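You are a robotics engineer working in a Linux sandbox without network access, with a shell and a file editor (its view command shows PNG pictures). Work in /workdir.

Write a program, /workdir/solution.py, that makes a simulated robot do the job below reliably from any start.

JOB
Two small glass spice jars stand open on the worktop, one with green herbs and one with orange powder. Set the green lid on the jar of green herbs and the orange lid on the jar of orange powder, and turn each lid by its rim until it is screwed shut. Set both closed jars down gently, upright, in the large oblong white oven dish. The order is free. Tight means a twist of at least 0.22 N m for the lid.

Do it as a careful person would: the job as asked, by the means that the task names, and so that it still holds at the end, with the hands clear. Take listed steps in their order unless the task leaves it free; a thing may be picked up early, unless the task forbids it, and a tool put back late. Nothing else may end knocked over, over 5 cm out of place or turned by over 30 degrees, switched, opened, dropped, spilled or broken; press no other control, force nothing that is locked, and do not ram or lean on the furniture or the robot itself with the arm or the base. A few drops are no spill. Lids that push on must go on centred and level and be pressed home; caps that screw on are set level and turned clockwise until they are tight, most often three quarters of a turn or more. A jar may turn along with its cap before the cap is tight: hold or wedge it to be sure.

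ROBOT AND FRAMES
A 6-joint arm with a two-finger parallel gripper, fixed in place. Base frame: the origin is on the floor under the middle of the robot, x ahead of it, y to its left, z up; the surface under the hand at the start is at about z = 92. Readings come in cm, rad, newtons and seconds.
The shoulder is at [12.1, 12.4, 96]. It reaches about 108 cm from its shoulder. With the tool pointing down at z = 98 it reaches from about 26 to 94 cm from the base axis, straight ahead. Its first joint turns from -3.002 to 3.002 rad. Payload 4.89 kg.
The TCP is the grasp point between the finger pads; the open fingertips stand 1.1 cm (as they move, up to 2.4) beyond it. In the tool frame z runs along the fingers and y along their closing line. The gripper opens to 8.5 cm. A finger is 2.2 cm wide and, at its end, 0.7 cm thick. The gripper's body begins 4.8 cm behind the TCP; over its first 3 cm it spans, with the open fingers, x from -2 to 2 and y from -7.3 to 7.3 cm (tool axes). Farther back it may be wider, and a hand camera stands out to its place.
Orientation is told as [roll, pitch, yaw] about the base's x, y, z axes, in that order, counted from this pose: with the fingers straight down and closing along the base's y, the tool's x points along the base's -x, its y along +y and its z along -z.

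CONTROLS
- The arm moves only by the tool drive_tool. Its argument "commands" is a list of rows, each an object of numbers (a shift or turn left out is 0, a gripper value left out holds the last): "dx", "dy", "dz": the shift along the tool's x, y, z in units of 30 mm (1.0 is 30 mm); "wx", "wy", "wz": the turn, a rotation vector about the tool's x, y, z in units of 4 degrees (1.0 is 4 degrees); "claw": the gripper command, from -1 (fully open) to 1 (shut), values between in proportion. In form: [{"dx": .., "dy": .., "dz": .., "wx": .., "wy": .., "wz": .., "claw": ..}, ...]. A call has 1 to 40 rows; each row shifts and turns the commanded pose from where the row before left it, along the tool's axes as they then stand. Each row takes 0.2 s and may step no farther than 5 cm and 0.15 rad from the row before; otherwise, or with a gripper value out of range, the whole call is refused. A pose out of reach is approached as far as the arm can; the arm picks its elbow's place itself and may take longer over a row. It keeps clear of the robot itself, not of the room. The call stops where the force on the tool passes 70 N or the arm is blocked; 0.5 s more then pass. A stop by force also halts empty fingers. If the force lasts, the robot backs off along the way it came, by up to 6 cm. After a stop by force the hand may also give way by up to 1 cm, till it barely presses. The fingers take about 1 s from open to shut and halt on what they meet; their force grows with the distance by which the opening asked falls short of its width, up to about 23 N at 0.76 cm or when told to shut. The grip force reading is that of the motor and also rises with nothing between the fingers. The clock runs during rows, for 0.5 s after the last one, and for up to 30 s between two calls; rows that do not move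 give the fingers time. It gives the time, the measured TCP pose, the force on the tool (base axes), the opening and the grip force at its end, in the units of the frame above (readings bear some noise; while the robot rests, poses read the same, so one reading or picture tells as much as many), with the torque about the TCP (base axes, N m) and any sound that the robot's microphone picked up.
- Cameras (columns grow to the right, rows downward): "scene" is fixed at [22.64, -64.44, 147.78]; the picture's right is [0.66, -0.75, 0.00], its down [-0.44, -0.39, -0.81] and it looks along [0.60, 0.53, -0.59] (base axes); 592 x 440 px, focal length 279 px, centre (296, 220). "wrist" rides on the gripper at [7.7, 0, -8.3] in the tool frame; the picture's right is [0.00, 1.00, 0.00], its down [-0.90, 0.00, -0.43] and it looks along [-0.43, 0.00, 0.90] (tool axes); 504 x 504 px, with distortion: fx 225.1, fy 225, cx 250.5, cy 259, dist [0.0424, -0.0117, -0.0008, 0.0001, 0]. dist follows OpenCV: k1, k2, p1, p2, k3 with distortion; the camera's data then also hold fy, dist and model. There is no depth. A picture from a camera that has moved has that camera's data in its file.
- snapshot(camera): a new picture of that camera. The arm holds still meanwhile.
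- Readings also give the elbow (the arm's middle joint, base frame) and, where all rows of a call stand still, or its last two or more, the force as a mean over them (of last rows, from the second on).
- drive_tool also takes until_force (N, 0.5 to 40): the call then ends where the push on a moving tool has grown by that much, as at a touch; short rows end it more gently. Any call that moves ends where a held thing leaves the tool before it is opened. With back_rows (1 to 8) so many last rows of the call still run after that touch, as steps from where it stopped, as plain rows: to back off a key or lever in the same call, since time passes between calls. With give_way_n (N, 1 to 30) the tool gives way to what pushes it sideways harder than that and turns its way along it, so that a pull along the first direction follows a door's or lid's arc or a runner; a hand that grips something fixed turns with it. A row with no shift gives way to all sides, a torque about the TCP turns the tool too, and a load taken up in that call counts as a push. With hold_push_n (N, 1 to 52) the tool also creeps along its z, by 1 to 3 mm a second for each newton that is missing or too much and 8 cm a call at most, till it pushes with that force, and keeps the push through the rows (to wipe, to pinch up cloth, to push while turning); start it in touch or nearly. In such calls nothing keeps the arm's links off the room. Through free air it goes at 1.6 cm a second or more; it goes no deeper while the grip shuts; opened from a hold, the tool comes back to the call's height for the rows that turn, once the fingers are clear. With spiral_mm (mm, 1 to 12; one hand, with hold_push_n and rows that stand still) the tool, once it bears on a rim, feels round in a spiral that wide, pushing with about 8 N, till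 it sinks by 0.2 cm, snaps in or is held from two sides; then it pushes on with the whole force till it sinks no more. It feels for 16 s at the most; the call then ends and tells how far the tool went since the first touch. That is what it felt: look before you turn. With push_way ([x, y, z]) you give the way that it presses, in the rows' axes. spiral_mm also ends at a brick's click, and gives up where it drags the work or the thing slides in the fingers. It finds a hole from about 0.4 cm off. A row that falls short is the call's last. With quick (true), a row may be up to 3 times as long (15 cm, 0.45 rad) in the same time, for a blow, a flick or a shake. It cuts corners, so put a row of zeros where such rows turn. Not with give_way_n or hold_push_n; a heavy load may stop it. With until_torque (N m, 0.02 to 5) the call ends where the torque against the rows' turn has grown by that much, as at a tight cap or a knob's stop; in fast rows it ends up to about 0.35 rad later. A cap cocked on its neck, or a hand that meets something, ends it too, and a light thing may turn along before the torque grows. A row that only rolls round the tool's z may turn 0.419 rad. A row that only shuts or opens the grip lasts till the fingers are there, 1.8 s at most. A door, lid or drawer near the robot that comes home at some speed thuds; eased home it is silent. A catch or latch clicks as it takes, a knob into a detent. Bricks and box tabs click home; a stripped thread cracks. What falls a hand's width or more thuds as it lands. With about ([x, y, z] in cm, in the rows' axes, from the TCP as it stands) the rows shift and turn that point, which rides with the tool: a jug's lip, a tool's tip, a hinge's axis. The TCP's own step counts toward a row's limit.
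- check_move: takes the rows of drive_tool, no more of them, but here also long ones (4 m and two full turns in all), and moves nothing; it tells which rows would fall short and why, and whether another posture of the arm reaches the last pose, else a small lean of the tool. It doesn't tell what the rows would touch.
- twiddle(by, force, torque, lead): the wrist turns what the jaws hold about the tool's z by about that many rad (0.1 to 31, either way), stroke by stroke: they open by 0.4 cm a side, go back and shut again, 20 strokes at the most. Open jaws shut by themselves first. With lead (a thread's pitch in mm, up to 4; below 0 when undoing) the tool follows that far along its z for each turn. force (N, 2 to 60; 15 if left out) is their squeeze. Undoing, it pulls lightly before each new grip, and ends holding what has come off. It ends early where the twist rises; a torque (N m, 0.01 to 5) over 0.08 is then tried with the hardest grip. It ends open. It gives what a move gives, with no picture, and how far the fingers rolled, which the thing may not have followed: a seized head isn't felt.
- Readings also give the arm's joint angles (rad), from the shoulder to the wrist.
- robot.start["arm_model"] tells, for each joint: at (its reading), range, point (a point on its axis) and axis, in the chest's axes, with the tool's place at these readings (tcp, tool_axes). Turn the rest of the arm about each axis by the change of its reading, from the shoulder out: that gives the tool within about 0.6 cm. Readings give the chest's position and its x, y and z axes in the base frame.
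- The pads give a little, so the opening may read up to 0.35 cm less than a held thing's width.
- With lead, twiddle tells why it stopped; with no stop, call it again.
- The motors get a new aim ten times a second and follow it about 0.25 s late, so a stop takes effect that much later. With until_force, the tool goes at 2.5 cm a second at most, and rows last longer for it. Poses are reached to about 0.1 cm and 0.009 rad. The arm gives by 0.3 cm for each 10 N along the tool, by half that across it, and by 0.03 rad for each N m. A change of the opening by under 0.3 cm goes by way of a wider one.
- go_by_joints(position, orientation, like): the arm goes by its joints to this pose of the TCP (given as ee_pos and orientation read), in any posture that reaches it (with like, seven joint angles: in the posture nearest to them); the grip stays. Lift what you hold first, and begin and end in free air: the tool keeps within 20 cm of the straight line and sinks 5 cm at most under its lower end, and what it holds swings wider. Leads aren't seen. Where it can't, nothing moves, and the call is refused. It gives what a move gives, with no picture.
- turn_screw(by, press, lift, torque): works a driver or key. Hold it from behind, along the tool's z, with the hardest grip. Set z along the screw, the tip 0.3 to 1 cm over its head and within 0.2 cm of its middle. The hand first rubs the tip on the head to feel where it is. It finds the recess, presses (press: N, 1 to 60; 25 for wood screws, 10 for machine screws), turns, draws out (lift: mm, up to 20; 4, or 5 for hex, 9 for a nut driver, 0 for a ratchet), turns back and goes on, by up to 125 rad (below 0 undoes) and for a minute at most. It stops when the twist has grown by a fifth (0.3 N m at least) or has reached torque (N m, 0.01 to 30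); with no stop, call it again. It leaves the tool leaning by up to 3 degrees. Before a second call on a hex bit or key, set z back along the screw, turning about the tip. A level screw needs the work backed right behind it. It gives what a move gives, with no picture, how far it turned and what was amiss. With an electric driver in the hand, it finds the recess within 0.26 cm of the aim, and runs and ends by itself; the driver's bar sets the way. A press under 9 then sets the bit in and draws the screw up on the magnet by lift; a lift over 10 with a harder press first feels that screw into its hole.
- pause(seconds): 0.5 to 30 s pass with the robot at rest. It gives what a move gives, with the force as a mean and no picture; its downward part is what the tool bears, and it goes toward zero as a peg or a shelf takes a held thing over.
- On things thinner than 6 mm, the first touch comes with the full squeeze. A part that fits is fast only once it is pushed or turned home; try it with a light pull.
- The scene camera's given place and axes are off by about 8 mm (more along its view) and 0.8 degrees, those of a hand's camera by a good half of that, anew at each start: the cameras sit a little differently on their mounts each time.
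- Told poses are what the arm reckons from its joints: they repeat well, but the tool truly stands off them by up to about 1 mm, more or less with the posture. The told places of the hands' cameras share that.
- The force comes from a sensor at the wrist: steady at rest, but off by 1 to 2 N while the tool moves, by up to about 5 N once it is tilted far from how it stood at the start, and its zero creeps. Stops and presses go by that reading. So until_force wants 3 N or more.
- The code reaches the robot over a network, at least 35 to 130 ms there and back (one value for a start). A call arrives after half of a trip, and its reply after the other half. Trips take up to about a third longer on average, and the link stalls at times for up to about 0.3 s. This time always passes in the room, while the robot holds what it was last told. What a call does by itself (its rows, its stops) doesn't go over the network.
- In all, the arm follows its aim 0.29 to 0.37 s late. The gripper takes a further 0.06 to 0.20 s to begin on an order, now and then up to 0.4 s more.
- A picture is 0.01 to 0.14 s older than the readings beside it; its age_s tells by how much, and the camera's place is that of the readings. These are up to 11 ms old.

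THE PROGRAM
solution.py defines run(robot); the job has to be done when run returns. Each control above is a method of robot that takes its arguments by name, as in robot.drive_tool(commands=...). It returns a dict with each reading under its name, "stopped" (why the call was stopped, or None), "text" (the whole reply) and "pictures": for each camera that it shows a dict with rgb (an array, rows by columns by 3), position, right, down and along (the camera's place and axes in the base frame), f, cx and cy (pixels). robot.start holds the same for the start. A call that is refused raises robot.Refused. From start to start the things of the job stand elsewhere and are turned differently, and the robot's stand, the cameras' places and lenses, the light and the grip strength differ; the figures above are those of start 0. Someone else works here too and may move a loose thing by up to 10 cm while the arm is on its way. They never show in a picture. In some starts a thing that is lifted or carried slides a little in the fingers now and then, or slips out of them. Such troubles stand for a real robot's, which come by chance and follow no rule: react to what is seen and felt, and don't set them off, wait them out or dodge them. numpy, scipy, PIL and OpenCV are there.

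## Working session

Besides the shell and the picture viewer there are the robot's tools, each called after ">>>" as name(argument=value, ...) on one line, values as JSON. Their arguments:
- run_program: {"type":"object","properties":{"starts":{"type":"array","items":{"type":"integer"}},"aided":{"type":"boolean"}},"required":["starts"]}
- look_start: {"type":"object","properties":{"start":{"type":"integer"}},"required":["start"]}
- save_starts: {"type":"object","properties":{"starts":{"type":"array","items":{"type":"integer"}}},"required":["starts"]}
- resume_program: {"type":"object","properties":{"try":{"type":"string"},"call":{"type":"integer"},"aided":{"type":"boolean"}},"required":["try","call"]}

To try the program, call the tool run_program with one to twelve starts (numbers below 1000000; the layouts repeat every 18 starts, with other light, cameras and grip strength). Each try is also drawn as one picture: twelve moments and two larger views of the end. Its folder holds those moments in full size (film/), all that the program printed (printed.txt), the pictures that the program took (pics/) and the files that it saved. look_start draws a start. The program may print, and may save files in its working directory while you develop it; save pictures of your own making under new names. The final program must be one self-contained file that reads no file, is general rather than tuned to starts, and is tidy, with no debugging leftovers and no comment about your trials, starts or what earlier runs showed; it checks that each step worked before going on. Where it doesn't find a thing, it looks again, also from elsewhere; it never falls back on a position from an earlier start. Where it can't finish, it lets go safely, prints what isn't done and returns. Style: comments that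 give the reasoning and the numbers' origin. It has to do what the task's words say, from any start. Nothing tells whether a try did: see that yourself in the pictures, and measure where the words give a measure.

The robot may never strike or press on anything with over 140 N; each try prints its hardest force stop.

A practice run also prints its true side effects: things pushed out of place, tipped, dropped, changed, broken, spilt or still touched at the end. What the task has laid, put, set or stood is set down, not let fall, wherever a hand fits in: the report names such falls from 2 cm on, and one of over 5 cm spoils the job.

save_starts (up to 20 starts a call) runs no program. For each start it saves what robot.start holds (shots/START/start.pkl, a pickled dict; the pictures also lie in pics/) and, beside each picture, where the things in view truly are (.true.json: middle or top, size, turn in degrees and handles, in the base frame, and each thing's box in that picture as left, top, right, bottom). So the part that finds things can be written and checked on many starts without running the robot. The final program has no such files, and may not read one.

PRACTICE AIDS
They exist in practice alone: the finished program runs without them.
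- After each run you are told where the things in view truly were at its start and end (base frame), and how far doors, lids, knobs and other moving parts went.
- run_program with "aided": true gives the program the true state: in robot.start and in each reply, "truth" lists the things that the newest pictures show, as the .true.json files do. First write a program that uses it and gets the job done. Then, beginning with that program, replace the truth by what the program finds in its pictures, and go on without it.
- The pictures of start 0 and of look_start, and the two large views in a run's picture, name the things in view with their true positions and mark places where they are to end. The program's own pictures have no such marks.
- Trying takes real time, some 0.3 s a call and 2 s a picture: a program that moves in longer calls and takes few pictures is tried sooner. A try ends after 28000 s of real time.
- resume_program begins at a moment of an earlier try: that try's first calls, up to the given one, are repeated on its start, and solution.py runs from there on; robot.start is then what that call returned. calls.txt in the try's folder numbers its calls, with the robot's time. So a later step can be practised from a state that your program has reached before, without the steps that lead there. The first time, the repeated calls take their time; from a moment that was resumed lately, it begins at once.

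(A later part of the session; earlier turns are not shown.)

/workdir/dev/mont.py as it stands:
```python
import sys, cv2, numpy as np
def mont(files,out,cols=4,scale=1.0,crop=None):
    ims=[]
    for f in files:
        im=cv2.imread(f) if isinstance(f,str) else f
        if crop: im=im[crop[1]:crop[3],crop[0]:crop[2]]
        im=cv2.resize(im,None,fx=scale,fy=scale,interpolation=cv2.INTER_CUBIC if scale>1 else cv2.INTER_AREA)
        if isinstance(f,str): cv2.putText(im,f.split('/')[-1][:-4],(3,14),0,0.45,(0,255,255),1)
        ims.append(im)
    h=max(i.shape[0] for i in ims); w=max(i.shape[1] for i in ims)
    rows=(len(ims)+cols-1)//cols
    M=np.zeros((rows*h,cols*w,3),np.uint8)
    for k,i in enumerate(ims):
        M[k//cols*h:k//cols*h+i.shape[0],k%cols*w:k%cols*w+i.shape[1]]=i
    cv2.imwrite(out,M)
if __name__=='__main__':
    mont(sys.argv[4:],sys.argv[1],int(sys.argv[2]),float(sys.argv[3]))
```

```bash
cd /workdir; sed -n 460,900p src.py
```

```text
        profiles = view.sample(strength, spot + spokes[:, None] * radii[:, None])
        halfway = (np.median(profiles[:, :10]) + np.median(profiles.min(1))) / 2
        edges = radii[np.argmax(profiles < halfway, 1)]
        fit = least_squares(lambda c: spokes[:, :2] @ c[:2] + c[2] - edges, [0, 0, BORE_RADIUS],
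                            loss='cauchy', f_scale=0.05)
        spot = spot + at_height(fit.x, 0)
    return spot if abs(fit.x[2] - BORE_RADIUS) < 0.2 and np.median(np.abs(fit.fun)) < 0.06 else None


def rim_contrast(views, dish):
    """How much brighter the views are just inside the dish's outline than just outside it, from
    -1 to 1, and how many points of the outline they show."""
    sides = ([((u, s * DISH_HALF[1]), (0, s)) for u in np.arange(-12, 13) for s in (-1, 1)]
             + [((s * DISH_HANDLE, v), (s, 0)) for v in np.arange(-4, 4.1, 0.5) for s in (-1, 1)])
    edge, outward = np.array(sides, float).transpose(1, 0, 2)
    pairs = dish.world([edge - 0.3 * outward, edge + 0.3 * outward], DISH_RIM - 0.1)
    total = count = 0.0
    for view in views:
        inner, outer = view.sample(view.bright, pairs)
        seen = view.sample(view.clear, pairs).min(0)
        total += seen @ np.tanh((inner - outer) / 0.25)
        count += seen.sum()
    return total / max(count, 1), count


def find_dish(views):
    """The dish, by a white oblong of its size with a sharp rim; None if there is none."""
    plane = CELLS + (DISH_RIM - 1 - TABLE) * UP
    white = seen = 0
    for view in views:
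        # Porcelain is brighter than wood and, even in the shade, less red.
        whiteness = np.clip((view.bright - 3 * view.chroma[..., 0] - 0.25) / 0.15, -1, 1)
        white = white + view.sample(whiteness * view.clear, plane)
        seen = seen + view.sample(view.clear, plane)
    white = np.float32(white / np.maximum(seen, 1))
    patch, guesses = grid(np.zeros(3), 22, 1), []
    for angle in np.radians(np.arange(0, 180, 6)):
        shape = Dish(np.zeros(3), angle)
        template = np.float32(2 * shape.covers(patch) - 1) * shape.covers(patch, 5)
        score = cv2.filter2D(white, -1, template, borderType=cv2.BORDER_CONSTANT)
        guesses.append((score.max(), angle, plane.reshape(-1, 3)[score.argmax()]))
    _, angle, centre = max(guesses, key=lambda guess: guess[0])

    def placed(change):     # the turn is counted in cm at the handles
        return Dish(Dish(centre, angle).world(change[:2], 0), angle + change[2] / DISH_HANDLE)

    def cost(change):
        return -rim_contrast(views, placed(change))[0]

    # The white patch is vaguest along the dish, where the handles blur its ends.
    along, across = np.arange(-4.8, 4.9, 0.6), np.arange(-1.8, 1.9, 0.6)
    start = np.array(min(itertools.product(along, across, across), key=cost))
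    simplex = start + np.r_[np.zeros((1, 3)), 0.4 * np.eye(3)]
    best = minimize(cost, start, method='Nelder-Mead',
                    options=dict(initial_simplex=simplex, xatol=0.02))
    return placed(best.x) if -best.fun > 0.55 else None


def clutter_and_room(bare, seen):
    """Points that fill whatever else stands on the worktop, and the points of the worktop that
    lie 6 cm or more within its edges."""
    # A round part of the map is used, lest its border be taken for an edge of the worktop.
    labels, _ = ndimage.label(bare & (level_distance(CELLS, MAP_MIDDLE) < MAP_REACH))
    wood = CELLS[labels == np.bincount(labels[labels > 0]).argmax()]

    def depth(points, angle):
        """How far points lie within the rectangle at this angle that just holds the wood."""
        axes = heading(angle + np.array([0, np.pi / 2])).T
        low, high = np.percentile(wood @ axes, [0.2, 99.8], 0)
        return np.minimum(points @ axes - low, high - points @ axes).min(-1)

    # The worktop's edges are the sides that run along the most wood; beyond them is the floor.
    angle = max(np.radians(np.arange(90)), key=lambda a: np.sum(depth(wood, a) < 2.5))
    inside = depth(CELLS, angle)
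    foreign = ndimage.binary_opening((inside > 1) & seen & ~bare, np.ones((4, 4)))
    foreign = CELLS[ndimage.distance_transform_edt(~foreign) <= CLUTTER_OVERHANG]
    columns = [foreign + (z - TABLE) * UP for z in np.arange(CLUTTER_TOP, TABLE, -2.0)]
    return np.concatenate(columns), CELLS[(inside > 6) & ndimage.binary_dilation(bare, None, 4)]


# ============================================================================================
# Moving
# ============================================================================================

@dataclass(eq=False)
class Grasp:
    """How a thing sits in the fingers: its centre in the tool's axes, and its pitch about the
    closing line less the tool's lean."""
    thing: Thing
    offset: np.ndarray
    tilt: float

    def centre(self, pose):
        return pose.position + pose.axes @ self.offset

    def axis(self, pose):
        pitch = pose.lean + self.tilt
        return np.sin(pitch) * heading(pose.yaw) + np.cos(pitch) * UP

    def pose(self, centre, yaw, pitch=0.0):
        """The tool's pose that brings the thing to this centre and pitch."""
        pose = Pose(centre, yaw, wrap(pitch - self.tilt))
        return pose.shifted(-pose.axes @ self.offset)


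class Arm:
    def __init__(self, robot):
        self.robot, self.reading, self.grasp = robot, robot.start, None

    @property
    def pose(self):
        _, lean, yaw = self.reading['orientation']
        yaw += 2 * np.pi * round((self.reading['joint angles'][0] - self.roll - yaw) / (2 * np.pi))
        return Pose(np.array(self.reading['ee_pos'], float), yaw, lean)

    @property
    def roll(self):
        return self.reading['joint angles'][-1]

    @property
    def opening(self):
        return self.reading['opening']

    def drive(self, rows, **options):
        """Run rows; True if the force or torque that was asked for ended them."""
        try:
            self.reading = self.robot.drive_tool(commands=rows, **options)
        except self.robot.Refused as refusal:
            raise Setback(f'a move was refused: {refusal}') from refusal
        if self.grasp:
            thing = self.grasp.thing
            thing.centre, thing.axis = self.grasp.centre(self.pose), self.grasp.axis(self.pose)
            if self.opening < thing.radius or 'left the tool' in (self.reading['stopped'] or ''):
                self.grasp, thing.fallen = None, True
                raise Setback(f'the {thing.name} slipped out of the fingers')
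        if self.reading['stopped'] and not {'until_force', 'until_torque'} & set(options):
            raise Setback(f"the arm was stopped: {self.reading['stopped']}")
        return bool(self.reading['stopped'])

    def move(self, goal, step=None, **options):
        """Go straight to goal, by step a row: 20 cm/s with empty fingers, else 12."""
        while True:
            path = self.pose.line_to(goal, step or (2.5 if self.grasp else 4.0), 0.12)
            position, axes = self.pose.position, tool_axes(self.reading['orientation'])
            rows = []
            for pose in path[:40]:
                shift = axes.T @ (pose.position - position) / 3
                turn = np.degrees(Rotation.from_matrix(axes.T @ pose.axes).as_rotvec()) / 4
                rows.append(dict(zip(('dx', 'dy', 'dz', 'wx', 'wy', 'wz'),
                                     np.r_[shift, turn].tolist())))
                position, axes = pose.position, pose.axes
            stopped = self.drive(rows, **options)
            if stopped or len(path) <= 40:
                return stopped

    def feel(self, goal):
        """Creep toward goal; True on a touch. At 0.75 cm/s the arm's lag adds some 7 N."""
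        return self.move(goal, 0.15, until_force=TOUCH)

    def approach(self, goal):
        """Go to goal through what should be free air, and back off if it isn't."""
        start = self.pose
        if self.move(goal, 0.5, until_force=1.5 * TOUCH):
            self.move(start)
            raise Setback('something was in the way')

    def weigh(self):
        """The load on the hand at rest. Its zero differs from one posture to another."""
        self.drive([{}] * 3)
        return -self.reading['mean force'][2]

    def open(self, width):
        self.grasp = None
        if abs(self.opening - width) > 0.2:
            self.drive([{'claw': 1 - 2 * width / FULL_OPENING}])

    def grip(self, radius):
        """Shut the fingers on something round. The pads give by up to 0.35 cm."""
        self.drive([{'claw': 1.0}])
        if not -0.45 < self.opening - 2 * radius < 0.3:
            raise Setback(f'the fingers closed to {self.opening:.1f} cm, not {2 * radius:.1f}')

    def balls(self, pose, opening):
        """Centres and radii of balls round the wrist, the hand, its camera and what it holds.
        The first two are the pads' ends."""
        half = opening / 2
        local = [(0, side * y, z, r) for y, z, r in (
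            (half + 0.3, PINCH, 1.1), (half + 0.7, -0.8, 1.4), (half + 1.7, -3.2, 1.7),
            (5.4, -6.3, 2.0)) for side in (-1, 1)]
        local += [(0, 0, -8, 3.8), (0, 0, -13, 4), (0, 0, -19, 4.5), (0, 0, -TOOL_LENGTH, 6),
                  (-4.8, 0, -11, 2.3)] + [(CAMERA_ARM, y, -9, 2) for y in (-2, 2)]
        local = np.array(local)
        centres = [pose.position + local[:, :3] @ pose.axes.T, pose.posture()[2]]
        radii = [local[:, 3], [6.5, 6.5]]
        if self.grasp:
            thing = self.grasp.thing
            centres.append(cylinder(self.grasp.centre(pose), self.grasp.axis(pose),
                                    thing.radius, thing.height, 4, 8))
            radii.append(np.zeros(32))
        return np.concatenate(centres), np.concatenate(radii)


# ============================================================================================
# The job
# ============================================================================================

# Survey stations as distance and bearing from the shoulder, and yaw less bearing. The camera's
# wide side lies along the arm; looking both ways across it shows the mount's error twice over.
SURVEY = [(64, 0.15, -1.4), (68, -0.2, -1.4), (64, -0.6, -1.4), (66, -0.45, 0.0),
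          (64, -0.95, 1.4), (68, -0.6, 1.4), (64, -0.25, 1.4)]
WIDER_SURVEY = [(62, 0.3, 1.4), (55, 0.7, 0.7), (42, 0.0, 0.0), (42, -0.8, 0.0),
                (58, -1.4, -0.7), (62, -1.0, -1.4)]
SURVEY_HEIGHT = TABLE + 32
SEARCH_HEIGHT = TABLE + 26
CLOSE_HEIGHT = TABLE + 15.2     # the fingertips, or a held lid, just clear all that stands about
MARGIN = 2.0                    # round the moving hand; it also covers a slide in the fingers
SPARE = 2.4                     # the fingers open by this much more than a thing is wide
REGRIP_OPENING = 2 * LID_RADIUS + 1.6
MAX_LEAN = np.radians(50)       # beyond this the hand's camera or its body meets the worktop

# A lid drops over the neck within about 0.1 cm; these shifts cover 0.4 cm round the first try.
HOPS = [np.zeros(3)] + [radius * heading(angle) for radius, count in ((0.15, 6), (0.3, 10))
                        for angle in np.linspace(0, 2 * np.pi, count, endpoint=False)]

# Strokes as the push, in shares of the grip force, degrees a row, and rows. The worktop holds a
# jar against 0.0068 N m for each N of push, and the pads pass on about 1.4 times the grip force.
# Short brisk strokes take a lid further than a steady turn under the same push.
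BRISK_STROKES = [(share, 23, 2) for share in (1.1, 1.25, 1.3, 1.4, 1.45)]
BRACED_STROKES = [(1.3, 23, 2), (1.4, 23, 2), (1.35, 12, 8), (1.45, 23, 2)]


class Job:
    def __init__(self, robot):
        self.robot, self.arm = robot, Arm(robot)
        self.mount = np.zeros(6)
        self.camera_offset = np.array([CAMERA_ARM, 0.0, 0.0])
        self.jars = [Jar('orange powder', Lid('orange')), Jar('green herbs', Lid('green'))]
        self.dish = None
        self.clutter = self.room = np.empty((0, 3))
        self.blocked = []       # places where something unseen was in the way

    @property
    def loose(self):
        """The things that have been found and stand or lie about."""
        things = self.jars + [jar.lid for jar in self.jars if not jar.lidded]
        held = self.arm.grasp and self.arm.grasp.thing
        return [thing for thing in things if thing.centre is not None and thing is not held]

    def ground(self, point):
        return DISH_FLOOR if self.dish and self.dish.covers(point) else TABLE

    # ---- Finding the way -------------------------------------------------------------------

    def obstacles(self, without=()):
        parts = [thing for thing in self.loose + [self.dish] if thing and thing not in without]
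        return cKDTree(np.concatenate([self.clutter] + [part.points() for part in parts]))

    def gap(self, pose, obstacles, opening=None):
        """The least distance between the hand at pose and anything else. The pads and what they
        hold are meant to go down to the worktop, so their distance from that doesn't count."""
        centres, radii = self.arm.balls(pose, opening or self.arm.opening)
        over_table = (centres[:, 2] - radii - TABLE)[2:][radii[2:] > 0]
        return min(np.min(obstacles.query(centres)[0] - radii), over_table.min() + 1)

    def travel(self, goal):
        """Up, across and down to goal, no higher than needed: what slips then falls least."""
        start, obstacles = self.arm.pose, self.obstacles()
        lowest = max(start.position[2], goal.position[2])
        for z in lowest + np.arange(25):
            first, last = start.at(z).pulled_in(), goal.at(z).pulled_in()
            gaps = np.array([self.gap(pose, obstacles)
                             for pose in [first] + first.line_to(last, 1.0, 0.15)])
            # Out of a tight place, and into one, it is enough that the gap widens steadily.
            ramp = 0.1 * np.arange(len(gaps))
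            if np.all(gaps >= np.minimum(np.minimum(gaps[0] + ramp, gaps[-1] + ramp[::-1]), MARGIN)):
                break
        if z > start.position[2] + 0.3:
            self.arm.move(first)
        self.arm.move(last)
        if goal.position[2] >= CLOSE_HEIGHT - 0.1 and z > goal.position[2] + 0.3:
            self.arm.move(goal)
        elif np.linalg.norm(goal.position - last.position) > 0.3:
            self.arm.approach(goal)

    def rise(self, z):
        pose = self.arm.pose
        if pose.position[2] < z:
            self.arm.move(pose.at(z).pulled_in())

    def free_spots(self, near, farthest=72):
        """Places with room for the open hand all round, the nearest first. They lie where the
        arm reaches with ease and off the line on which the dish would be loaded."""
        spots = self.room[::3]
        away = level_distance(spots, SHOULDER)
        spots = spots[(away > 45) & (away < farthest) & ~self.dish.covers(spots)]
        room = cKDTree(self.obstacles().data[:, :2]).query(spots[:, :2])[0]
        # Each cm that is missing from 9 cm of room counts like 10 cm more of the way.
        return spots[np.argsort(level_distance(spots, near) + 10 * np.maximum(9 - room, 0))[:12]]

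    # ---- Looking ---------------------------------------------------------------------------

    def snapshot(self):
        view = View(self.robot.snapshot(camera='wrist')['pictures']['wrist'], self.mount)
        if len(self.room):
            view.balance(self.room[~self.dish.covers(self.room, 4)])
        pose = self.arm.pose
        self.camera_offset = pose.axes.T @ (view.camera()[0] - pose.position)
        return view

    def look(self):
        """A new view, with all that has been moved since the last one put right."""
        view = self.snapshot()
        if self.arm.grasp:
            self.gauge(view)
            view.hide(self.arm.grasp.thing.points())
        for thing in self.loose:
            patch = grid(thing.spot, 1.0, 0.5)
            if (view.sample(view.clear, grid(thing.spot, 3, 1)).min() > 0.99
                    and view.sample(view.mask(thing.tint), patch).mean() < 0.1):
                spot = vote([view], thing.tint, thing.spot, 14, [thing.spot[2]])
                if spot is not None:
                    thing.centre = thing.centre + spot - thing.spot
        contrast, count = rim_contrast([view], self.dish)
        if count > 25 and contrast < 0.45:
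            self.dish = find_dish([view]) or self.dish
        return view

    def gauge(self, view):
        """Measure how a held lid, or the lid of a held jar, sits in the fingers."""
        grasp, pose = self.arm.grasp, self.arm.pose
        thing = grasp.thing
        if isinstance(thing, Jar) and not thing.lidded:
            return
        # One view tells depth poorly, so a slide straight down is tried first.
        for leeway in (np.array([UP, 0.05 * pose.axes[:, 1]]), ANY_WAY):
            spot, _, misfit = fit_lid([view], thing.tint, thing.spot, thing.axis, leeway)
            if misfit < 1.2:
                grasp.offset = grasp.offset + pose.axes.T @ (spot - thing.spot)
                thing.centre = grasp.centre(pose)
                return

    def visit(self, stations):
        """Views from these survey stations."""
        views = []
        for distance, angle, twist in stations:
            place = at_height(SHOULDER + distance * heading(angle), SURVEY_HEIGHT)
            self.travel(Pose(place, angle + twist))
            views.append(self.snapshot())
        return views

    def survey(self):
        """Correct the camera's mount, find all the things and map what else stands about."""
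        self.arm.open(FULL_OPENING)
        views = self.visit(SURVEY)
        calibrate(views, self.mount)
        things = self.jars + [jar.lid for jar in self.jars]
        for more in ([], WIDER_SURVEY):
            views += self.visit(more)
            bare, _ = bare_worktop(views)
            for view in views:
                view.balance(CELLS[bare])
            self.dish = self.dish or find_dish(views)
            for thing in things:
                level = TABLE + thing.height / 2
                spot = vote(views, thing.tint, MAP_MIDDLE, MAP_REACH, [level + thing.mark])
                if spot is not None:
                    thing.centre = at_height(spot, level)
            if self.dish and len(self.loose) == len(things):
                break
        if self.dish is None:
            raise Stuck('the oven dish was not found')
        for view, part in itertools.product(views, self.loose + [self.dish]):
            view.hide(part.points())
        self.clutter, self.room = clutter_and_room(*bare_worktop(views))
        # From one height alone a shift of the camera is hard to tell from a tilt.
        close = self.look_round(self.free_spots(self.arm.pose.position)[0], CLOSE_HEIGHT)
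        calibrate(views[:len(SURVEY)] + close, self.mount)

    def look_round(self, point, z=SEARCH_HEIGHT):
        """Three views of a place from above. Rolling the wrist alone moves the camera by 13 cm,
        enough to tell heights."""
        views, rolls = [], [-2.1, 0.0, 2.1]
        for roll in rolls if self.arm.roll < 0 else rolls[::-1]:
            self.travel(Pose(at_height(point, z), yaw_for_roll(point, roll)).pulled_in())
            views.append(self.snapshot())
            if self.arm.grasp:
                views[-1].hide(self.arm.grasp.thing.points())
        return views

    def search(self, thing):
        """Find a thing that isn't where it was, and how it stands or lies: first near its last
        place, then all over the worktop."""
        if thing.centre is not None and self.locate(self.look_round(thing.centre), thing):
            return
        views = self.visit(SURVEY + WIDER_SURVEY)
        spot = vote(views, thing.tint, MAP_MIDDLE, MAP_REACH, TABLE + np.arange(1, 11, 1.5))
        if spot is not None:
            thing.centre = spot
        if spot is None or not self.locate(self.look_round(spot), thing):
            raise Stuck(f'the {thing.name} was not found')

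    def locate(self, views, thing):
        """Take a thing's place, height and axis from several views; False if they don't show it."""
        levels = TABLE + np.arange(0.8, 12, 0.8)
        spot = vote(views, thing.tint, thing.centre, 24, levels)
        if spot is None:
            return False
        axis = UP
        if isinstance(thing, Lid):
            guesses = [UP, *heading(np.radians([0, 45, 90, 135]))]
            spot, axis, _ = min((fit_lid(views, thing.tint, spot, guess, ANY_WAY, 0.3)
                                 for guess in guesses), key=lambda fit: fit[2])
            axis = UP if abs(axis[2]) > 0.7 else unit(at_height(axis, 0))
            thing.top_known &= not thing.fallen or spot[2] > TABLE + SEATED - 1
        elif thing.lidded:
            spot, _, _ = fit_lid(views, thing.tint, spot, UP, ANY_WAY, 0.5)
            rise = (spot[2] - self.ground(spot) - JAR_RADIUS) / (CLOSED - JAR_RADIUS)
            if rise < 0.85:
                body = vote(views, thing.contents, spot, 9, levels)
                if body is None:
                    return False
                rise = rise if rise > 0.15 else 0.0     # its top may rest on the dish's rim
                axis = unit(at_height(spot - body, 0)) * np.sqrt(1 - rise ** 2) + rise * UP
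                spot, _, _ = fit_lid(views, thing.tint, spot, axis, ANY_WAY)
        elif spot[2] - self.ground(spot) < 4:
            raise Stuck(f'the open {thing.name} has fallen over')
        thing.axis, thing.fallen = axis, False
        thing.centre = spot - thing.mark * axis
        resting = self.ground(thing.centre) + thing.half_extent
        if thing.centre[2] < resting + (1.0 if isinstance(thing, Lid) else 3.0):
            thing.centre = at_height(thing.centre, resting)
        return True

    def vantage(self, point, yaw):
        """A pose, with about this yaw, that has the camera straight above point."""
        poses = [Pose(at_height(point, CLOSE_HEIGHT), y) for y in [yaw, *all_yaws(point)]]
        poses = [pose.shifted(-at_height(pose.axes @ self.camera_offset, 0)) for pose in poses]
        return min((pose for pose in poses if pose.reachable(np.inf)), key=lambda pose:
                   abs(pose.yaw - yaw) + 5 * max(pose.posture()[0] - SPAN, 0)).pulled_in()

    def pinpoint(self, view, thing):
```

```bash
cd /workdir; sed -n 900,1340p src.py
```

```text
    def pinpoint(self, view, thing):
        """Where one view shows the thing's spot, and whether its outline could be fitted."""
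        spot = vote([view], thing.tint, thing.spot, 13, [thing.spot[2]])
        if spot is None:
            return None, False
        if isinstance(thing, Jar) and not thing.lidded:
            bore = fit_bore(view, thing.tint, spot)
            return (spot, False) if bore is None else (bore, True)
        fitted, _, misfit = fit_lid([view], thing.tint, spot, thing.axis, LEVEL_WAYS)
        return (fitted, True) if misfit < 1.5 else (spot, False)

    def find(self, thing, yaw):
        """Measure a thing's place from straight above, where its height doesn't matter."""
        for _ in range(5):
            aim = thing.spot
            self.travel(self.vantage(aim, yaw))
            spot, fitted = self.pinpoint(self.look(), thing)
            if spot is None:
                self.search(thing)
                continue
            thing.centre = thing.centre + spot - thing.spot
            if level_distance(spot, aim) < (1.0 if fitted else 0.35):
                return
        raise Setback(f'the {thing.name} could not be made out')

    # ---- Picking and putting ---------------------------------------------------------------

    def grasp_pose(self, thing, yaw, lean):
        """The pads' lowest corner stays 0.2 cm above what the thing rests on. A jar is held over
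        its middle, low enough for a slide to be harmless."""
        drop = (TIP - PINCH) * np.cos(lean) + PAD_HALF * abs(np.sin(lean)) + 0.2
        # A lid on its edge is held where the pads will clear the worktop once it lies flat.
        along = 0.6 if isinstance(thing, Jar) else drop - LID_HEIGHT / 2
        pinch = thing.centre + along * thing.axis
        pinch[2] = max(pinch[2], thing.centre[2] - thing.half_extent + drop)
        pose = Pose(pinch, yaw, lean)
        return pose.shifted(-PINCH * pose.axes[:, 2])

    @staticmethod
    def above(pose, thing):
        """pose, raised till the fingertips are 1.2 cm over the thing."""
        lowest = TIP * np.cos(pose.lean) + PAD_HALF * abs(np.sin(pose.lean))
        return pose.at(thing.centre[2] + thing.half_extent + lowest + 1.2)

    def plan_grasp(self, thing):
        """The roomiest grasp in reach. An upright thing is taken from straight above where that
        can be done. Any other is taken with a lean that leaves room to lean as far the other
        way, which turns it by a quarter."""
        yaws = all_yaws(thing.centre)
        if np.sin(thing.tilt) > 0.2:     # the closing line has to cross its axis
            along = np.arctan2(thing.axis[1], thing.axis[0]) + np.pi * np.arange(-2, 3)
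            yaws = along[(along > yaws.min() - 0.5) & (along < yaws.max() + 0.5)]
        obstacles, options = self.obstacles([thing]), []
        for yaw in yaws:
            pitch = np.arctan2(thing.axis @ heading(yaw), thing.axis[2])
            wanted = np.array([pitch / 2] if abs(pitch) < 2 else [-np.pi / 4, np.pi / 4])
            for lean in [*wanted, *np.radians([0, -15, 15, -30, 30])]:
                pose = self.grasp_pose(thing, yaw, lean)
                if pose.reachable() and self.above(pose, thing).reachable():
                    gap = self.gap(pose, obstacles, 2 * thing.radius + SPARE)
                    miss = np.min(np.abs(wanted - lean))
                    options.append((-min(gap, 2.5) + 3 * max(0.3 - gap, 0) + 2 * (miss > 0.01)
                                    + miss + 0.08 * abs(yaw - self.arm.pose.yaw), pose))
        if not options:
            raise Stuck(f'the {thing.name} is out of reach')
        return min(options, key=lambda option: option[0])[1]

    def pick(self, thing):
        """Lift a thing a little; gives the weight that came along."""
        self.arm.open(2 * thing.radius + SPARE)
        for _ in range(3):
            self.find(thing, self.plan_grasp(thing).yaw)
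            pose, found = self.plan_grasp(thing), thing.spot
            self.travel(self.above(pose, thing))
            # A last look: it may have been moved meanwhile. Seen askew, the contents of an open
            # jar seem up to 2 cm off.
            spot, fitted = self.pinpoint(self.look(), thing)
            if spot is not None and level_distance(spot, found) < (0.7 if fitted else 2.2):
                break
        else:
            raise Setback(f'the {thing.name} does not stay where it was seen')
        self.arm.approach(pose)
        empty = self.arm.weigh()
        self.arm.grip(thing.radius)
        held = self.arm.pose
        pitch = np.arctan2(thing.axis @ heading(pose.yaw), thing.axis[2])
        offset = held.axes.T @ (thing.centre - held.position) * [1, 0, 1]   # the pads centre it
        self.arm.grasp = Grasp(thing, offset, wrap(pitch - pose.lean))
        self.arm.move(pose.shifted(MARGIN * UP), 1.0)
        return self.arm.weigh() - empty

    def plan_put(self, spots):
        """A pose that rests the held thing on one of the spots, the earlier the better, and as
        near to upright as the tool's lean allows."""
        grasp, obstacles, options = self.arm.grasp, self.obstacles(), []
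        pitch = next(p for p in (0, np.pi / 2, -np.pi / 2, np.pi)
                     if abs(wrap(p - grasp.tilt)) <= MAX_LEAN)
        thing = grasp.thing
        level = thing.radius if abs(np.sin(pitch)) > 0.5 else thing.height / 2
        for rank, spot in enumerate(spots):
            blocked = sum(max(6 - level_distance(spot, place), 0) for place in self.blocked)
            for yaw in all_yaws(spot):
                pose = grasp.pose(at_height(spot, self.ground(spot) + level), yaw, pitch)
                if pose.reachable() and pose.at(CLOSE_HEIGHT).reachable():
                    gap = self.gap(pose, obstacles, 2 * thing.radius + SPARE)
                    options.append((-min(gap, 2.5) + 3 * max(0.3 - gap, 0) + 0.1 * rank + blocked
                                    + 0.2 * abs(yaw - self.arm.pose.yaw), pose))
        if not options:
            raise Setback(f'there is no place in reach for the {thing.name}')
        return min(options, key=lambda option: option[0])[1]

    def put(self, spots):
        """Set the held thing down on one of the spots, and take the hand off it."""
        thing, pose = self.arm.grasp.thing, self.plan_put(spots)
        try:
            self.travel(pose.shifted(MARGIN * UP))
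        except Setback:
            if self.arm.grasp:
                self.blocked.append(pose.position)
            raise
        self.lower(pose.shifted(-1.0 * UP))
        self.arm.open(2 * thing.radius + SPARE)
        thing.settle()
        thing.centre = at_height(thing.centre, self.ground(thing.centre) + thing.half_extent)
        self.arm.move(self.above(replace(pose, position=self.arm.pose.position), thing), 1.5)

    def lower(self, lowest):
        """Lower what is held till it rests. A second touch at the same height shows that the
        first was no jolt of the sensor."""
        touches = [np.inf]
        while len(touches) < 5 and (len(touches) < 3 or touches[-2] - touches[-1] > 0.15):
            if not self.arm.feel(lowest):
                raise Setback(f'the {self.arm.grasp.thing.name} found nothing to stand on')
            touches.append(self.arm.pose.position[2])

    def fetch(self, thing):
        """Bring a thing to a free place well within reach."""
        self.pick(thing)
        self.put(self.free_spots(thing.centre, 72 if thing.tilt < 0.3 else 64))

    def feel_for_top(self, lid):
        """Tell which side of a flat lid is up: shut fingers sink into one that lies open."""
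        self.find(lid, self.arm.pose.yaw)
        pose = self.plan_grasp(lid)
        pose = pose.shifted(at_height(lid.centre - pose.position - TIP * pose.axes[:, 2], 0))
        self.arm.open(0.0)
        self.travel(self.above(pose, lid))
        covered = self.arm.feel(self.above(pose, lid).shifted(-(1.2 + LID_HEIGHT / 2) * UP))
        self.arm.move(self.above(pose, lid))
        lid.axis, lid.top_known = UP if covered else -UP, True

    def set_upright(self, thing):
        """Turn a thing that has fallen back on its foot, a quarter turn at a time."""
        for _ in range(6):
            if thing.fallen or thing.centre is None:
                self.search(thing)
            if isinstance(thing, Lid) and not thing.top_known and np.sin(thing.tilt) < 0.3:
                self.feel_for_top(thing)
            if thing.tilt < 0.3:
                return
            self.fetch(thing)
        raise Setback(f'the {thing.name} could not be set upright')

    # ---- Closing a jar ---------------------------------------------------------------------

    def lid_pose(self, point, yaw, turned=np.inf):
        """The upright hand round the lid of a jar at point, with the fingertips 0.3 cm short of
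        the lid's lower edge and so well clear of the jar's shoulder."""
        level = max(SEATED - PITCH * turned / (2 * np.pi), CLOSED)
        return Pose(at_height(point, self.ground(point) + level - LID_HEIGHT / 2 + 0.3 + TIP), yaw)

    def workable(self, point, jar):
        """Whether the hand can press and turn all round over a jar that stands at point."""
        obstacles = self.obstacles([jar, jar.lid])
        poses = [self.lid_pose(point, yaw) for yaw in all_yaws(point)[::2]]
        return poses[0].reachable(WORK_SPAN) and all(
            self.gap(pose, obstacles, REGRIP_OPENING) > 0.5 for pose in poses)

    def seat(self, jar):
        """Set the held lid on the jar. On the glass rim it stops 1.1 cm higher than on the
        thread; it is then lifted and tried a little to the side, since pushing it across
        would tip the jar. A lid that sits right catches, so that a light pull lifts the jar."""
        for tries in (HOPS[:7], HOPS, HOPS):
            yaw = yaw_for_roll(jar.centre, WOUND_BACK)
            self.find(jar, yaw)
            if not self.workable(jar.centre, jar):
                raise Setback(f'the {jar.name} has been moved to where it cannot be closed')
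            seated = at_height(jar.centre, self.ground(jar.centre) + SEATED)
            self.travel(self.arm.grasp.pose(seated + 3.0 * UP, yaw))
            lid_alone = self.arm.weigh()
            for hop in tries:
                over = self.arm.grasp.pose(seated + hop + 1.7 * UP, yaw)
                self.arm.move(over, 0.5)
                touched = self.arm.feel(over.shifted(-2.6 * UP))
                high = jar.lid.centre[2] - seated[2]
                self.arm.move(over.shifted(0.3 * UP) if high > 0.5
                              else self.arm.pose.shifted(0.5 * UP), 0.5)
                if touched and self.arm.weigh() - lid_alone > JAR_WEIGHT / 2:
                    return
                if not touched or high > 1.6:
                    break
            self.rise(CLOSE_HEIGHT)
        jar.lid.top_known = False
        raise Setback(f'the {jar.lid.name} does not go on')

    def grip_lid(self, jar, yaw):
        """Take the lid on its jar by the rim, be the hand round it already or elsewhere."""
        pose = self.lid_pose(jar.centre, yaw, jar.turned)
        if np.linalg.norm(self.arm.pose.position - pose.position) < 1.5:
            self.loosen()
            self.arm.move(pose)
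        else:
            self.arm.open(2 * LID_RADIUS + SPARE)
            self.find(jar, yaw)
            pose = self.lid_pose(jar.centre, yaw, jar.turned)
            self.travel(self.above(pose, jar))
            self.arm.approach(pose)
        self.arm.grip(LID_RADIUS)

    def loosen(self):
        """Open the fingers round a lid. Any push is eased first, lest the jar be flicked away."""
        if self.arm.opening < REGRIP_OPENING - 0.5:
            self.arm.drive([{}] * 4, hold_push_n=2)
            self.arm.open(REGRIP_OPENING)

    def press_and_turn(self, jar, push, degrees, rows, torque=None, shove=np.zeros(3)):
        """Push on the gripped lid, with a level shift of shove, and turn it clockwise by degrees
        a row. True if it took this torque, which ends the turn."""
        dx, dy, _ = (self.arm.pose.axes.T @ shove / 3 / 4).tolist()
        self.arm.drive([{'dx': dx, 'dy': dy}] * 4, hold_push_n=push)
        # The stop counts from the twist that the stroke before has left.
        left = np.clip(self.arm.reading['moment'][2], 0, 0.08)
        stop = {'until_torque': float(torque - left)} if torque else {}
        took = self.arm.drive([{'wz': degrees / 4}] * rows, hold_push_n=push, **stop)
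        jar.centre = at_height(self.arm.pose.position, jar.centre[2])
        return took

    def run_down(self, jar):
        """Turn the seated lid till it bites. A push of 20 N holds the jar against 0.14 N m."""
        for _ in range(4):
            self.grip_lid(jar, yaw_for_roll(jar.centre, WOUND_BACK))
            roll = self.arm.roll
            rows = int(np.degrees(ROLL_LIMIT - roll) / 14)
            bites = self.press_and_turn(jar, 20, 14, rows, 0.12)
            jar.turned += self.arm.roll - roll
            if bites and jar.turned > np.pi:    # a stop within half a turn is only a jolt
                jar.closed = True
                return
        raise Stuck(f'the {jar.lid.name} does not screw down')

    def stroke(self, jar, share, degrees, rows, **options):
        """A stroke on the closed lid, under a push of this share of the grip force. The pads
        creep down the lid meanwhile, and are set back before they come to rest on the glass."""
        def sunk():
            return self.lid_pose(jar.centre, 0).position[2] - self.arm.pose.position[2]

        if sunk() > 0.35 or self.arm.roll + np.radians(degrees * rows) > ROLL_LIMIT:
            self.grip_lid(jar, yaw_for_roll(jar.centre, -1.8))
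        push = min(share * self.arm.reading['finger_force'], MAX_PUSH)
        return self.press_and_turn(jar, push, degrees, rows, **options) and sunk() < 1.0

    def tighten(self, jar, strokes, shove=np.zeros(3)):
        """Work the gripped lid with these strokes, and prove it with a slow one."""
        for stroke in strokes:
            self.stroke(jar, *stroke, shove=shove)
        jar.tight = any(self.stroke(jar, 1.35, 6, 10, torque=PROOF, shove=shove) for _ in range(3))

    def brace_spots(self, jar):
        """Places beside the dish's long sides, the best first. Near the middle of a side the
        dish resists most and doesn't turn."""
        options = []
        for u, side in itertools.product((0, -2, 2, -4, 4, -7, 7), (-1, 1)):
            spot = self.dish.world([u, side * (DISH_HALF[1] + JAR_RADIUS + 1.5)], TABLE)
            if level_distance(self.room, spot).min() < 1.5 and self.workable(spot, jar):
                room = self.obstacles([jar, self.dish]).query(spot + UP)[0]
                options.append((abs(u) + 0.1 * level_distance(spot, jar.centre)
                                + 5 * max(6 - room, 0), spot))
        return [spot for _, spot in sorted(options, key=lambda option: option[0])]

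    def brace(self, jar):
        """Tighten with the jar pressed against the outside of the dish's rim. The dish slides at
        about 7 N, and the friction of that much adds some 0.05 N m to what holds the jar."""
        self.carry_to_dish(jar, lambda: self.brace_spots(jar))
        inward = -np.sign(self.dish.local(jar.centre)[1]) * heading(self.dish.angle + np.pi / 2)
        self.grip_lid(jar, yaw_for_roll(jar.centre, WOUND_BACK))
        pose = self.arm.pose
        self.arm.move(pose.shifted(0.3 * UP), 0.3)
        touched = self.arm.feel(pose.shifted(0.3 * UP + 3 * inward))
        self.arm.feel(self.arm.pose.shifted(-1.0 * UP))
        jar.centre = start = at_height(self.arm.pose.position, jar.centre[2])
        if not touched:
            raise Setback('the dish is not where it was seen')
        # The arm gives 0.15 cm for 10 N across, so this shove keeps the dish at its slide.
        self.tighten(jar, BRACED_STROKES, 0.15 * inward)
        self.dish.centre = self.dish.centre + inward * max((jar.centre - start) @ inward - 0.2, 0)

    def cap(self, jar):
        """Bring the jar to where it can be closed, and set its lid on it."""
        lid = jar.lid
        self.set_upright(jar)
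        self.set_upright(lid)
        on_top = lid.centre[2] > jar.centre[2]      # it has slipped, and stayed on the jar
        if not on_top and not self.workable(jar.centre, jar):
            self.fetch(jar)
        if self.pick(lid) < JAR_WEIGHT / 2 or not on_top:
            if abs(self.arm.grasp.tilt) > 0.1:      # it was only within reach of a leaning hand
                self.put(self.free_spots(lid.centre))
                self.pick(lid)
            self.seat(jar)
        self.lower(self.arm.pose.shifted(-3.0 * UP))
        self.arm.open(REGRIP_OPENING)
        jar.centre = at_height(lid.centre, jar.centre[2])
        jar.add_lid()

    # ---- Into the dish ---------------------------------------------------------------------

    def stowed(self, jar):
        return (jar.placed and not jar.fallen and jar.tilt < 0.3
                and self.dish.covers(jar.centre, -JAR_RADIUS))

    def dish_spots(self):
        """Places on the dish's floor, well off its walls; 10 cm apart leaves room for the hand."""
        places = [(5, 0), (-5, 0), (8, 0), (-8, 0), (0, 0)] + list(
            itertools.product((-8, -4, 0, 4, 8), (-3.5, 3.5)))
        return self.dish.world(places, DISH_FLOOR)

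    def carry_to_dish(self, jar, spots):
        """Put the jar on one of spots(), which go with the dish, wherever that is by then."""
        self.pick(jar)
        for _ in range(3):
            pose, dish = self.plan_put(spots()), self.dish
            self.travel(pose.at(DISH_RIM + MARGIN + 0.5 + pose.position[2]
                                - self.ground(pose.position)).pulled_in())
            if rim_contrast([self.look()], self.dish)[0] < 0.45:
                self.dish = find_dish(self.look_round(self.dish.centre)) or self.dish
            if self.dish is dish:
                break
        self.put(spots())

    # ---- All together ----------------------------------------------------------------------

    def free_hand(self):
        """Set down what is still held, open and get clear."""
        if self.arm.grasp:
            thing = self.arm.grasp.thing
            self.rise(self.arm.pose.position[2] + MARGIN)
            self.put(self.free_spots(thing.centre))
        elif self.arm.reading['ft_force'][2] > TOUCH:
            self.loosen()
        self.arm.open(max(self.arm.opening, 2 * JAR_RADIUS + SPARE))
        self.rise(CLOSE_HEIGHT)

    def advance(self, jar):
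        """Do what is left to do for this jar."""
        if not jar.lidded:
            self.cap(jar)
        if not jar.closed:
            self.run_down(jar)
            self.tighten(jar, BRISK_STROKES)
            jar.tightened = jar.tight and self.arm.reading['finger_force'] > STRONG_GRIP
            self.free_hand()
        jar.placed = False
        self.set_upright(jar)
        if not jar.tightened:
            if self.brace_spots(jar):
                self.brace(jar)
            else:
                self.grip_lid(jar, yaw_for_roll(jar.centre, WOUND_BACK))
                self.tighten(jar, BRACED_STROKES)
            jar.tightened = True
            self.free_hand()
        self.carry_to_dish(jar, self.dish_spots)
        jar.placed = True

    def attend(self, jar):
        """Work on a jar till it is in the dish; False if that can't be done."""
        for _ in range(8):
            try:
                self.free_hand()
                self.advance(jar)
                return True
            except Setback as setback:
                print(f'Trying again: {setback}.')
            except Stuck as reason:
                print(f'Giving up on the {jar.name}: {reason}.')
                break
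        return False

    def inspect(self, jars):
        """See afresh where the dish is and how the jars stand."""
        self.arm.open(FULL_OPENING)
        views = self.look_round(self.dish.centre)
        self.dish = find_dish(views) or self.dish
        for jar in jars:
            jar.fallen = not self.locate(views, jar)

    def do(self):
        self.survey()
        # The nearer jar goes first, which clears the way to the other.
        jars = sorted(self.jars, key=lambda jar: np.inf if jar.centre is None
                      else level_distance(jar.centre, SHOULDER))
        for _ in range(3):
            jars = [jar for jar in jars if self.stowed(jar) or self.attend(jar)]
            self.free_hand()
            self.inspect(jars)
            if all(self.stowed(jar) for jar in jars):
                break

    def retire(self):
        """Leave the hand empty, open and well above everything. What finds no free place is
        let go on whatever bears it."""
        for last_resort in (False, False, True, True):
            try:
                if last_resort and self.arm.grasp:
                    self.lower(self.arm.pose.at(TABLE))
                    self.arm.open(FULL_OPENING)
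                self.free_hand()
                self.rise(SEARCH_HEIGHT)
                return
            except Setback as setback:
                print(f'While clearing the hand: {setback}.')

    def report(self):
        for jar in self.jars:
            missing = [step for step, done in (
                ('its lid is not screwed on', jar.closed),
                (f'its lid was not felt to take {TIGHT} N m', jar.tight),
                ('it does not stand in the dish', self.dish and self.stowed(jar))) if not done]
            print(f"The {jar.name} is {'NOT DONE: ' + '; '.join(missing) if missing else 'done'}.")


def run(robot):
    job = Job(robot)
    try:
        job.do()
    except (Setback, Stuck) as trouble:
        print(f'Stopping: {trouble}.')
    job.retire()
    job.report()
```

```bash
cd /workdir; cat dev/wrap.py; cat dev/mk.sh; ls runs/039_start40 | head -30; cat runs/039_start40/printed.txt | cut -c1-200 | tail -40; wc -l runs/039_start40/log.txt
```

```text
# ======== development wrapper (not part of the program) ========
import builtins as _b, pickle as _pk, functools as _ft, traceback as _tb
np.set_printoptions(precision=2, suppress=True, linewidth=200)
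_S = dict(depth=0, n=0, truth=[], calls=0)
def _log(*a):
    with open('log.txt', 'a') as f: _b.print(' ' * _S['depth'], *a, file=f)
def print(*a):
    _log('PRINT', *a); _b.print(*a)
def _fmt(x):
    if isinstance(x, np.ndarray) and x.ndim == 2: return f'a{len(x)}'
    if isinstance(x, Thing): return f"<{x.name} {x.centre} ax{x.axis}>"
    if isinstance(x, Pose): return f"P({x.position} y{x.yaw:.2f} l{x.lean:.2f})"
    if isinstance(x, Dish): return f"Dish({x.centre[:2]} {np.degrees(x.angle):.1f})"
    if isinstance(x, View): return f"V{getattr(x,'no','')}"
    if isinstance(x, (list, tuple)): return '[' + ','.join(_fmt(y) for y in x[:3]) + ']'
    if isinstance(x, np.ndarray) and x.size > 6: return f'arr{x.shape}'
    if isinstance(x, float): return f'{x:.2f}'
    return str(x)
def _trace(f, method, pre=True):
    @_ft.wraps(f)
    def g(*a, **k):
        args = ' '.join(_fmt(x) for x in a[method:])
        if pre: _log('>', f.__name__, args)
        _S['depth'] += 1
        try: r = f(*a, **k)
        finally: _S['depth'] -= 1
        if not pre: _log('=', f.__name__, args, '->', _fmt(r))
        elif r is not None: _log('<', f.__name__, _fmt(r))
        return r
    return g
for _n in 'survey search find pick put fetch feel_for_top set_upright seat grip_lid run_down tighten brace cap carry_to_dish inspect locate'.split():
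    setattr(Job, _n, _trace(getattr(Job, _n), 1))
for _n in 'plan_grasp plan_put pinpoint'.split():
    setattr(Job, _n, _trace(getattr(Job, _n), 1, False))
fit_lid = _trace(fit_lid, 0, False); find_dish = _trace(find_dish, 0, False)
_snap = Job.snapshot
def _snapshot(self):
    v = _snap(self); v.no = _S['n']
    _pk.dump(dict(mount=self.mount, room=self.room, dish=self.dish and (self.dish.centre, self.dish.angle)), open('state.pkl', 'wb'))
    if self.dish and rim_contrast([v], self.dish)[1] > 20: _log('  rim', np.round(rim_contrast([v], self.dish), 2))
    return v
Job.snapshot = _snapshot
class _Robot:
    def __init__(s, r): s.r = r; s.start = r.start; s.Refused = r.Refused; s.last = r.start
    def snapshot(s, **k):
        r = s.r.snapshot(**k); _S['n'] += 1; _S['calls'] += 1
        _pk.dump(dict(r, pose=(s.last['ee_pos'], s.last['orientation'])), open(f"snap_{_S['n']}.pkl", 'wb')); _log(f"#{_S['calls']} snap", _S['n']); return r
    def drive_tool(s, commands, **k):
        commands, k = _hook(s, commands, k)
        l = s.last = s.r.drive_tool(commands=commands, **k); _S['calls'] += 1
        if 'hook_after' in globals(): l = s.last = hook_after(s, l)
        ex = [x[:90] for x in l['text'].split('\n') if x.startswith(('heard', 'out of'))]
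        tr = [(t['name'][0], *t['centre'], t.get('yaw'), t.get('tilt')) for t in l.get('truth', []) if t['name'] in ('lid', 'spice jar') and np.hypot(*(np.array(t['centre'][:2]) - l['ee_pos'][:2])) < 3]
        _log(f"#{_S['calls']}", len(commands), *(f'{a[:7]}={b:.2f}' for a, b in k.items()), 't', l['time'], *l['ee_pos'], 'o', *l['orientation'], 'F', *l['ft_force'], 'M', *l['moment'], 'op', l['opening'], l['finger_force'], 'j6', l['joint angles'][-1], (l['stopped'] or '').replace('stopped in row ', 'STOP').replace('the ', '')[:22], *ex, *(' '.join(map(str, t)) for t in tr))
        return l
def _hook(s, commands, k): return commands, k
_run = run
def run(robot):
    try: _run(_Robot(robot))
    except Exception:
        _log(_tb.format_exc()); raise
# lid angle bookkeeping (aided only)
def _ang(job, jar):
    t = {x['name'][0]: x for x in job.arm.reading.get('truth', []) if x['name'] in ('lid', 'spice jar') and np.hypot(*(np.array(x['centre'][:2]) - job.arm.pose.position[:2])) < 3}
    return t['l']['yaw'] - t['s']['yaw'] if len(t) == 2 else None
_rl, _tg = Job.cap, Job.tighten
def _release(self, jar):
    r = _rl(self, jar); jar._ref = _ang(self, jar); return r
def _tighten(self, jar, *a):
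    r = _tg(self, jar, *a); x = _ang(self, jar)
    if x is not None and getattr(jar, '_ref', None) is not None: print(f"[{jar.contents[0]} {(jar._ref - x) % 360:.0f} {jar.tight} G{self.arm.reading['finger_force']:.0f}]")
    return r
Job.cap, Job.tighten = _release, _tighten
#!/bin/sh
cd /workdir; cat src.py dev/wrap.py "$@" > solution.py; python3 -c "import solution"
calls.txt
film
film.png
log.txt
pics
printed.txt
snap_1.pkl
snap_10.pkl
snap_100.pkl
snap_101.pkl
snap_102.pkl
snap_103.pkl
snap_104.pkl
snap_105.pkl
snap_106.pkl
snap_107.pkl
snap_108.pkl
snap_109.pkl
snap_11.pkl
snap_110.pkl
snap_111.pkl
snap_112.pkl
snap_113.pkl
snap_12.pkl
snap_13.pkl
snap_14.pkl
snap_15.pkl
snap_16.pkl
snap_17.pkl
snap_18.pkl
[o 260 True G33]
Trying again: the jar of orange powder slipped out of the fingers.
Trying again: the jar of orange powder does not stay where it was seen.
Trying again: the jar of orange powder does not stay where it was seen.
Trying again: the jar of orange powder could not be set upright.
Trying again: the jar of orange powder could not be set upright.
Trying again: the jar of orange powder could not be set upright.
Trying again: the jar of orange powder could not be set upright.
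Trying again: the jar of orange powder slipped out of the fingers.
[g 260 True G32]
The jar of orange powder is NOT DONE: it does not stand in the dish.
The jar of green herbs is done.
1390 runs/039_start40/log.txt
```

```bash
cd /workdir; cat runs/039_start47/printed.txt | cut -c1-200 | tail -20; wc -l runs/039_start47/log.txt; cat dev/ov.py; cat dev/t5.py; cat dev/pk2m.py
```

```text
[o 263 True G44]
Giving up on the jar of green herbs: the green lid does not screw down.
The jar of orange powder is done.
The jar of green herbs is NOT DONE: its lid is not screwed on; its lid was not felt to take 0.22 N m; it does not stand in the dish.
227 runs/039_start47/log.txt
import sys,pickle,numpy as np,cv2
sys.path.insert(0,'/workdir')
import src as S
def load(run,n):
    st=pickle.load(open(f'{run}/state.pkl','rb')); r=pickle.load(open(f'{run}/snap_{n}.pkl','rb'))
    v=S.View(r['pictures']['wrist'],st['mount'])
    if len(st['room']):
        d=S.Dish(*st['dish']); v.balance(st['room'][~d.covers(st['room'],4)])
    return v,r,st
def overlay(v,r,things,box=None,sc=4):
    im=cv2.resize(np.ascontiguousarray(r['pictures']['wrist']['rgb'][...,::-1]),None,fx=sc,fy=sc,interpolation=cv2.INTER_CUBIC)
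    for pts,col in things:
        for p in v.project(pts): cv2.circle(im,(int((p[0]+.5)*sc),int((p[1]+.5)*sc)),1,col,-1)
    if box: im=im[box[1]*sc:box[3]*sc,box[0]*sc:box[2]*sc]
    return im
import sys; sys.path.insert(0,'dev')
from ov import *
ims=[]
for run,n,c in [('036_start39',14,[73.1,-18.4,101.7]),('036_start40',14,[68.2,-5.1,101.7]),('035_start36',14,[74.95,-2.3,101.7])]:
    v,r,st=load('runs/'+run,n); c=np.array(c)
    pts=np.concatenate([S.cylinder(c+l*S.UP,S.UP,rad,0,1) for l,rad in ((-.9,1.92),(.7,1.88),(.9,1.7))])
    p=np.int32(v.project(c[None])[0]); box=(p[0]-75,p[1]-65,p[0]+75,p[1]+85)
    im=overlay(v,r,[(pts,(255,0,0))],box,3)
    m=cv2.resize(np.uint8(v.mask('orange lid')*255),None,fx=3,fy=3,interpolation=0)[box[1]*3:box[3]*3,box[0]*3:box[2]*3]
    ims.append(np.vstack([im,np.dstack([m]*3)]))
cv2.imwrite('dev/o.png',np.hstack(ims))
import sys,pickle,cv2
sys.path.insert(0,'dev')
from mont import mont
ims=[]
for f in sys.argv[3:]:
    d=pickle.load(open(f,'rb')); p=list(d['pictures'].values())[0]
    im=p['rgb'][:,:,::-1].copy(); cv2.putText(im,f.split('runs/')[-1][:-4],(3,14),0,0.45,(0,255,255),1); ims.append(im)
mont(ims,'dev/o.png',int(sys.argv[1]),float(sys.argv[2]))
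```

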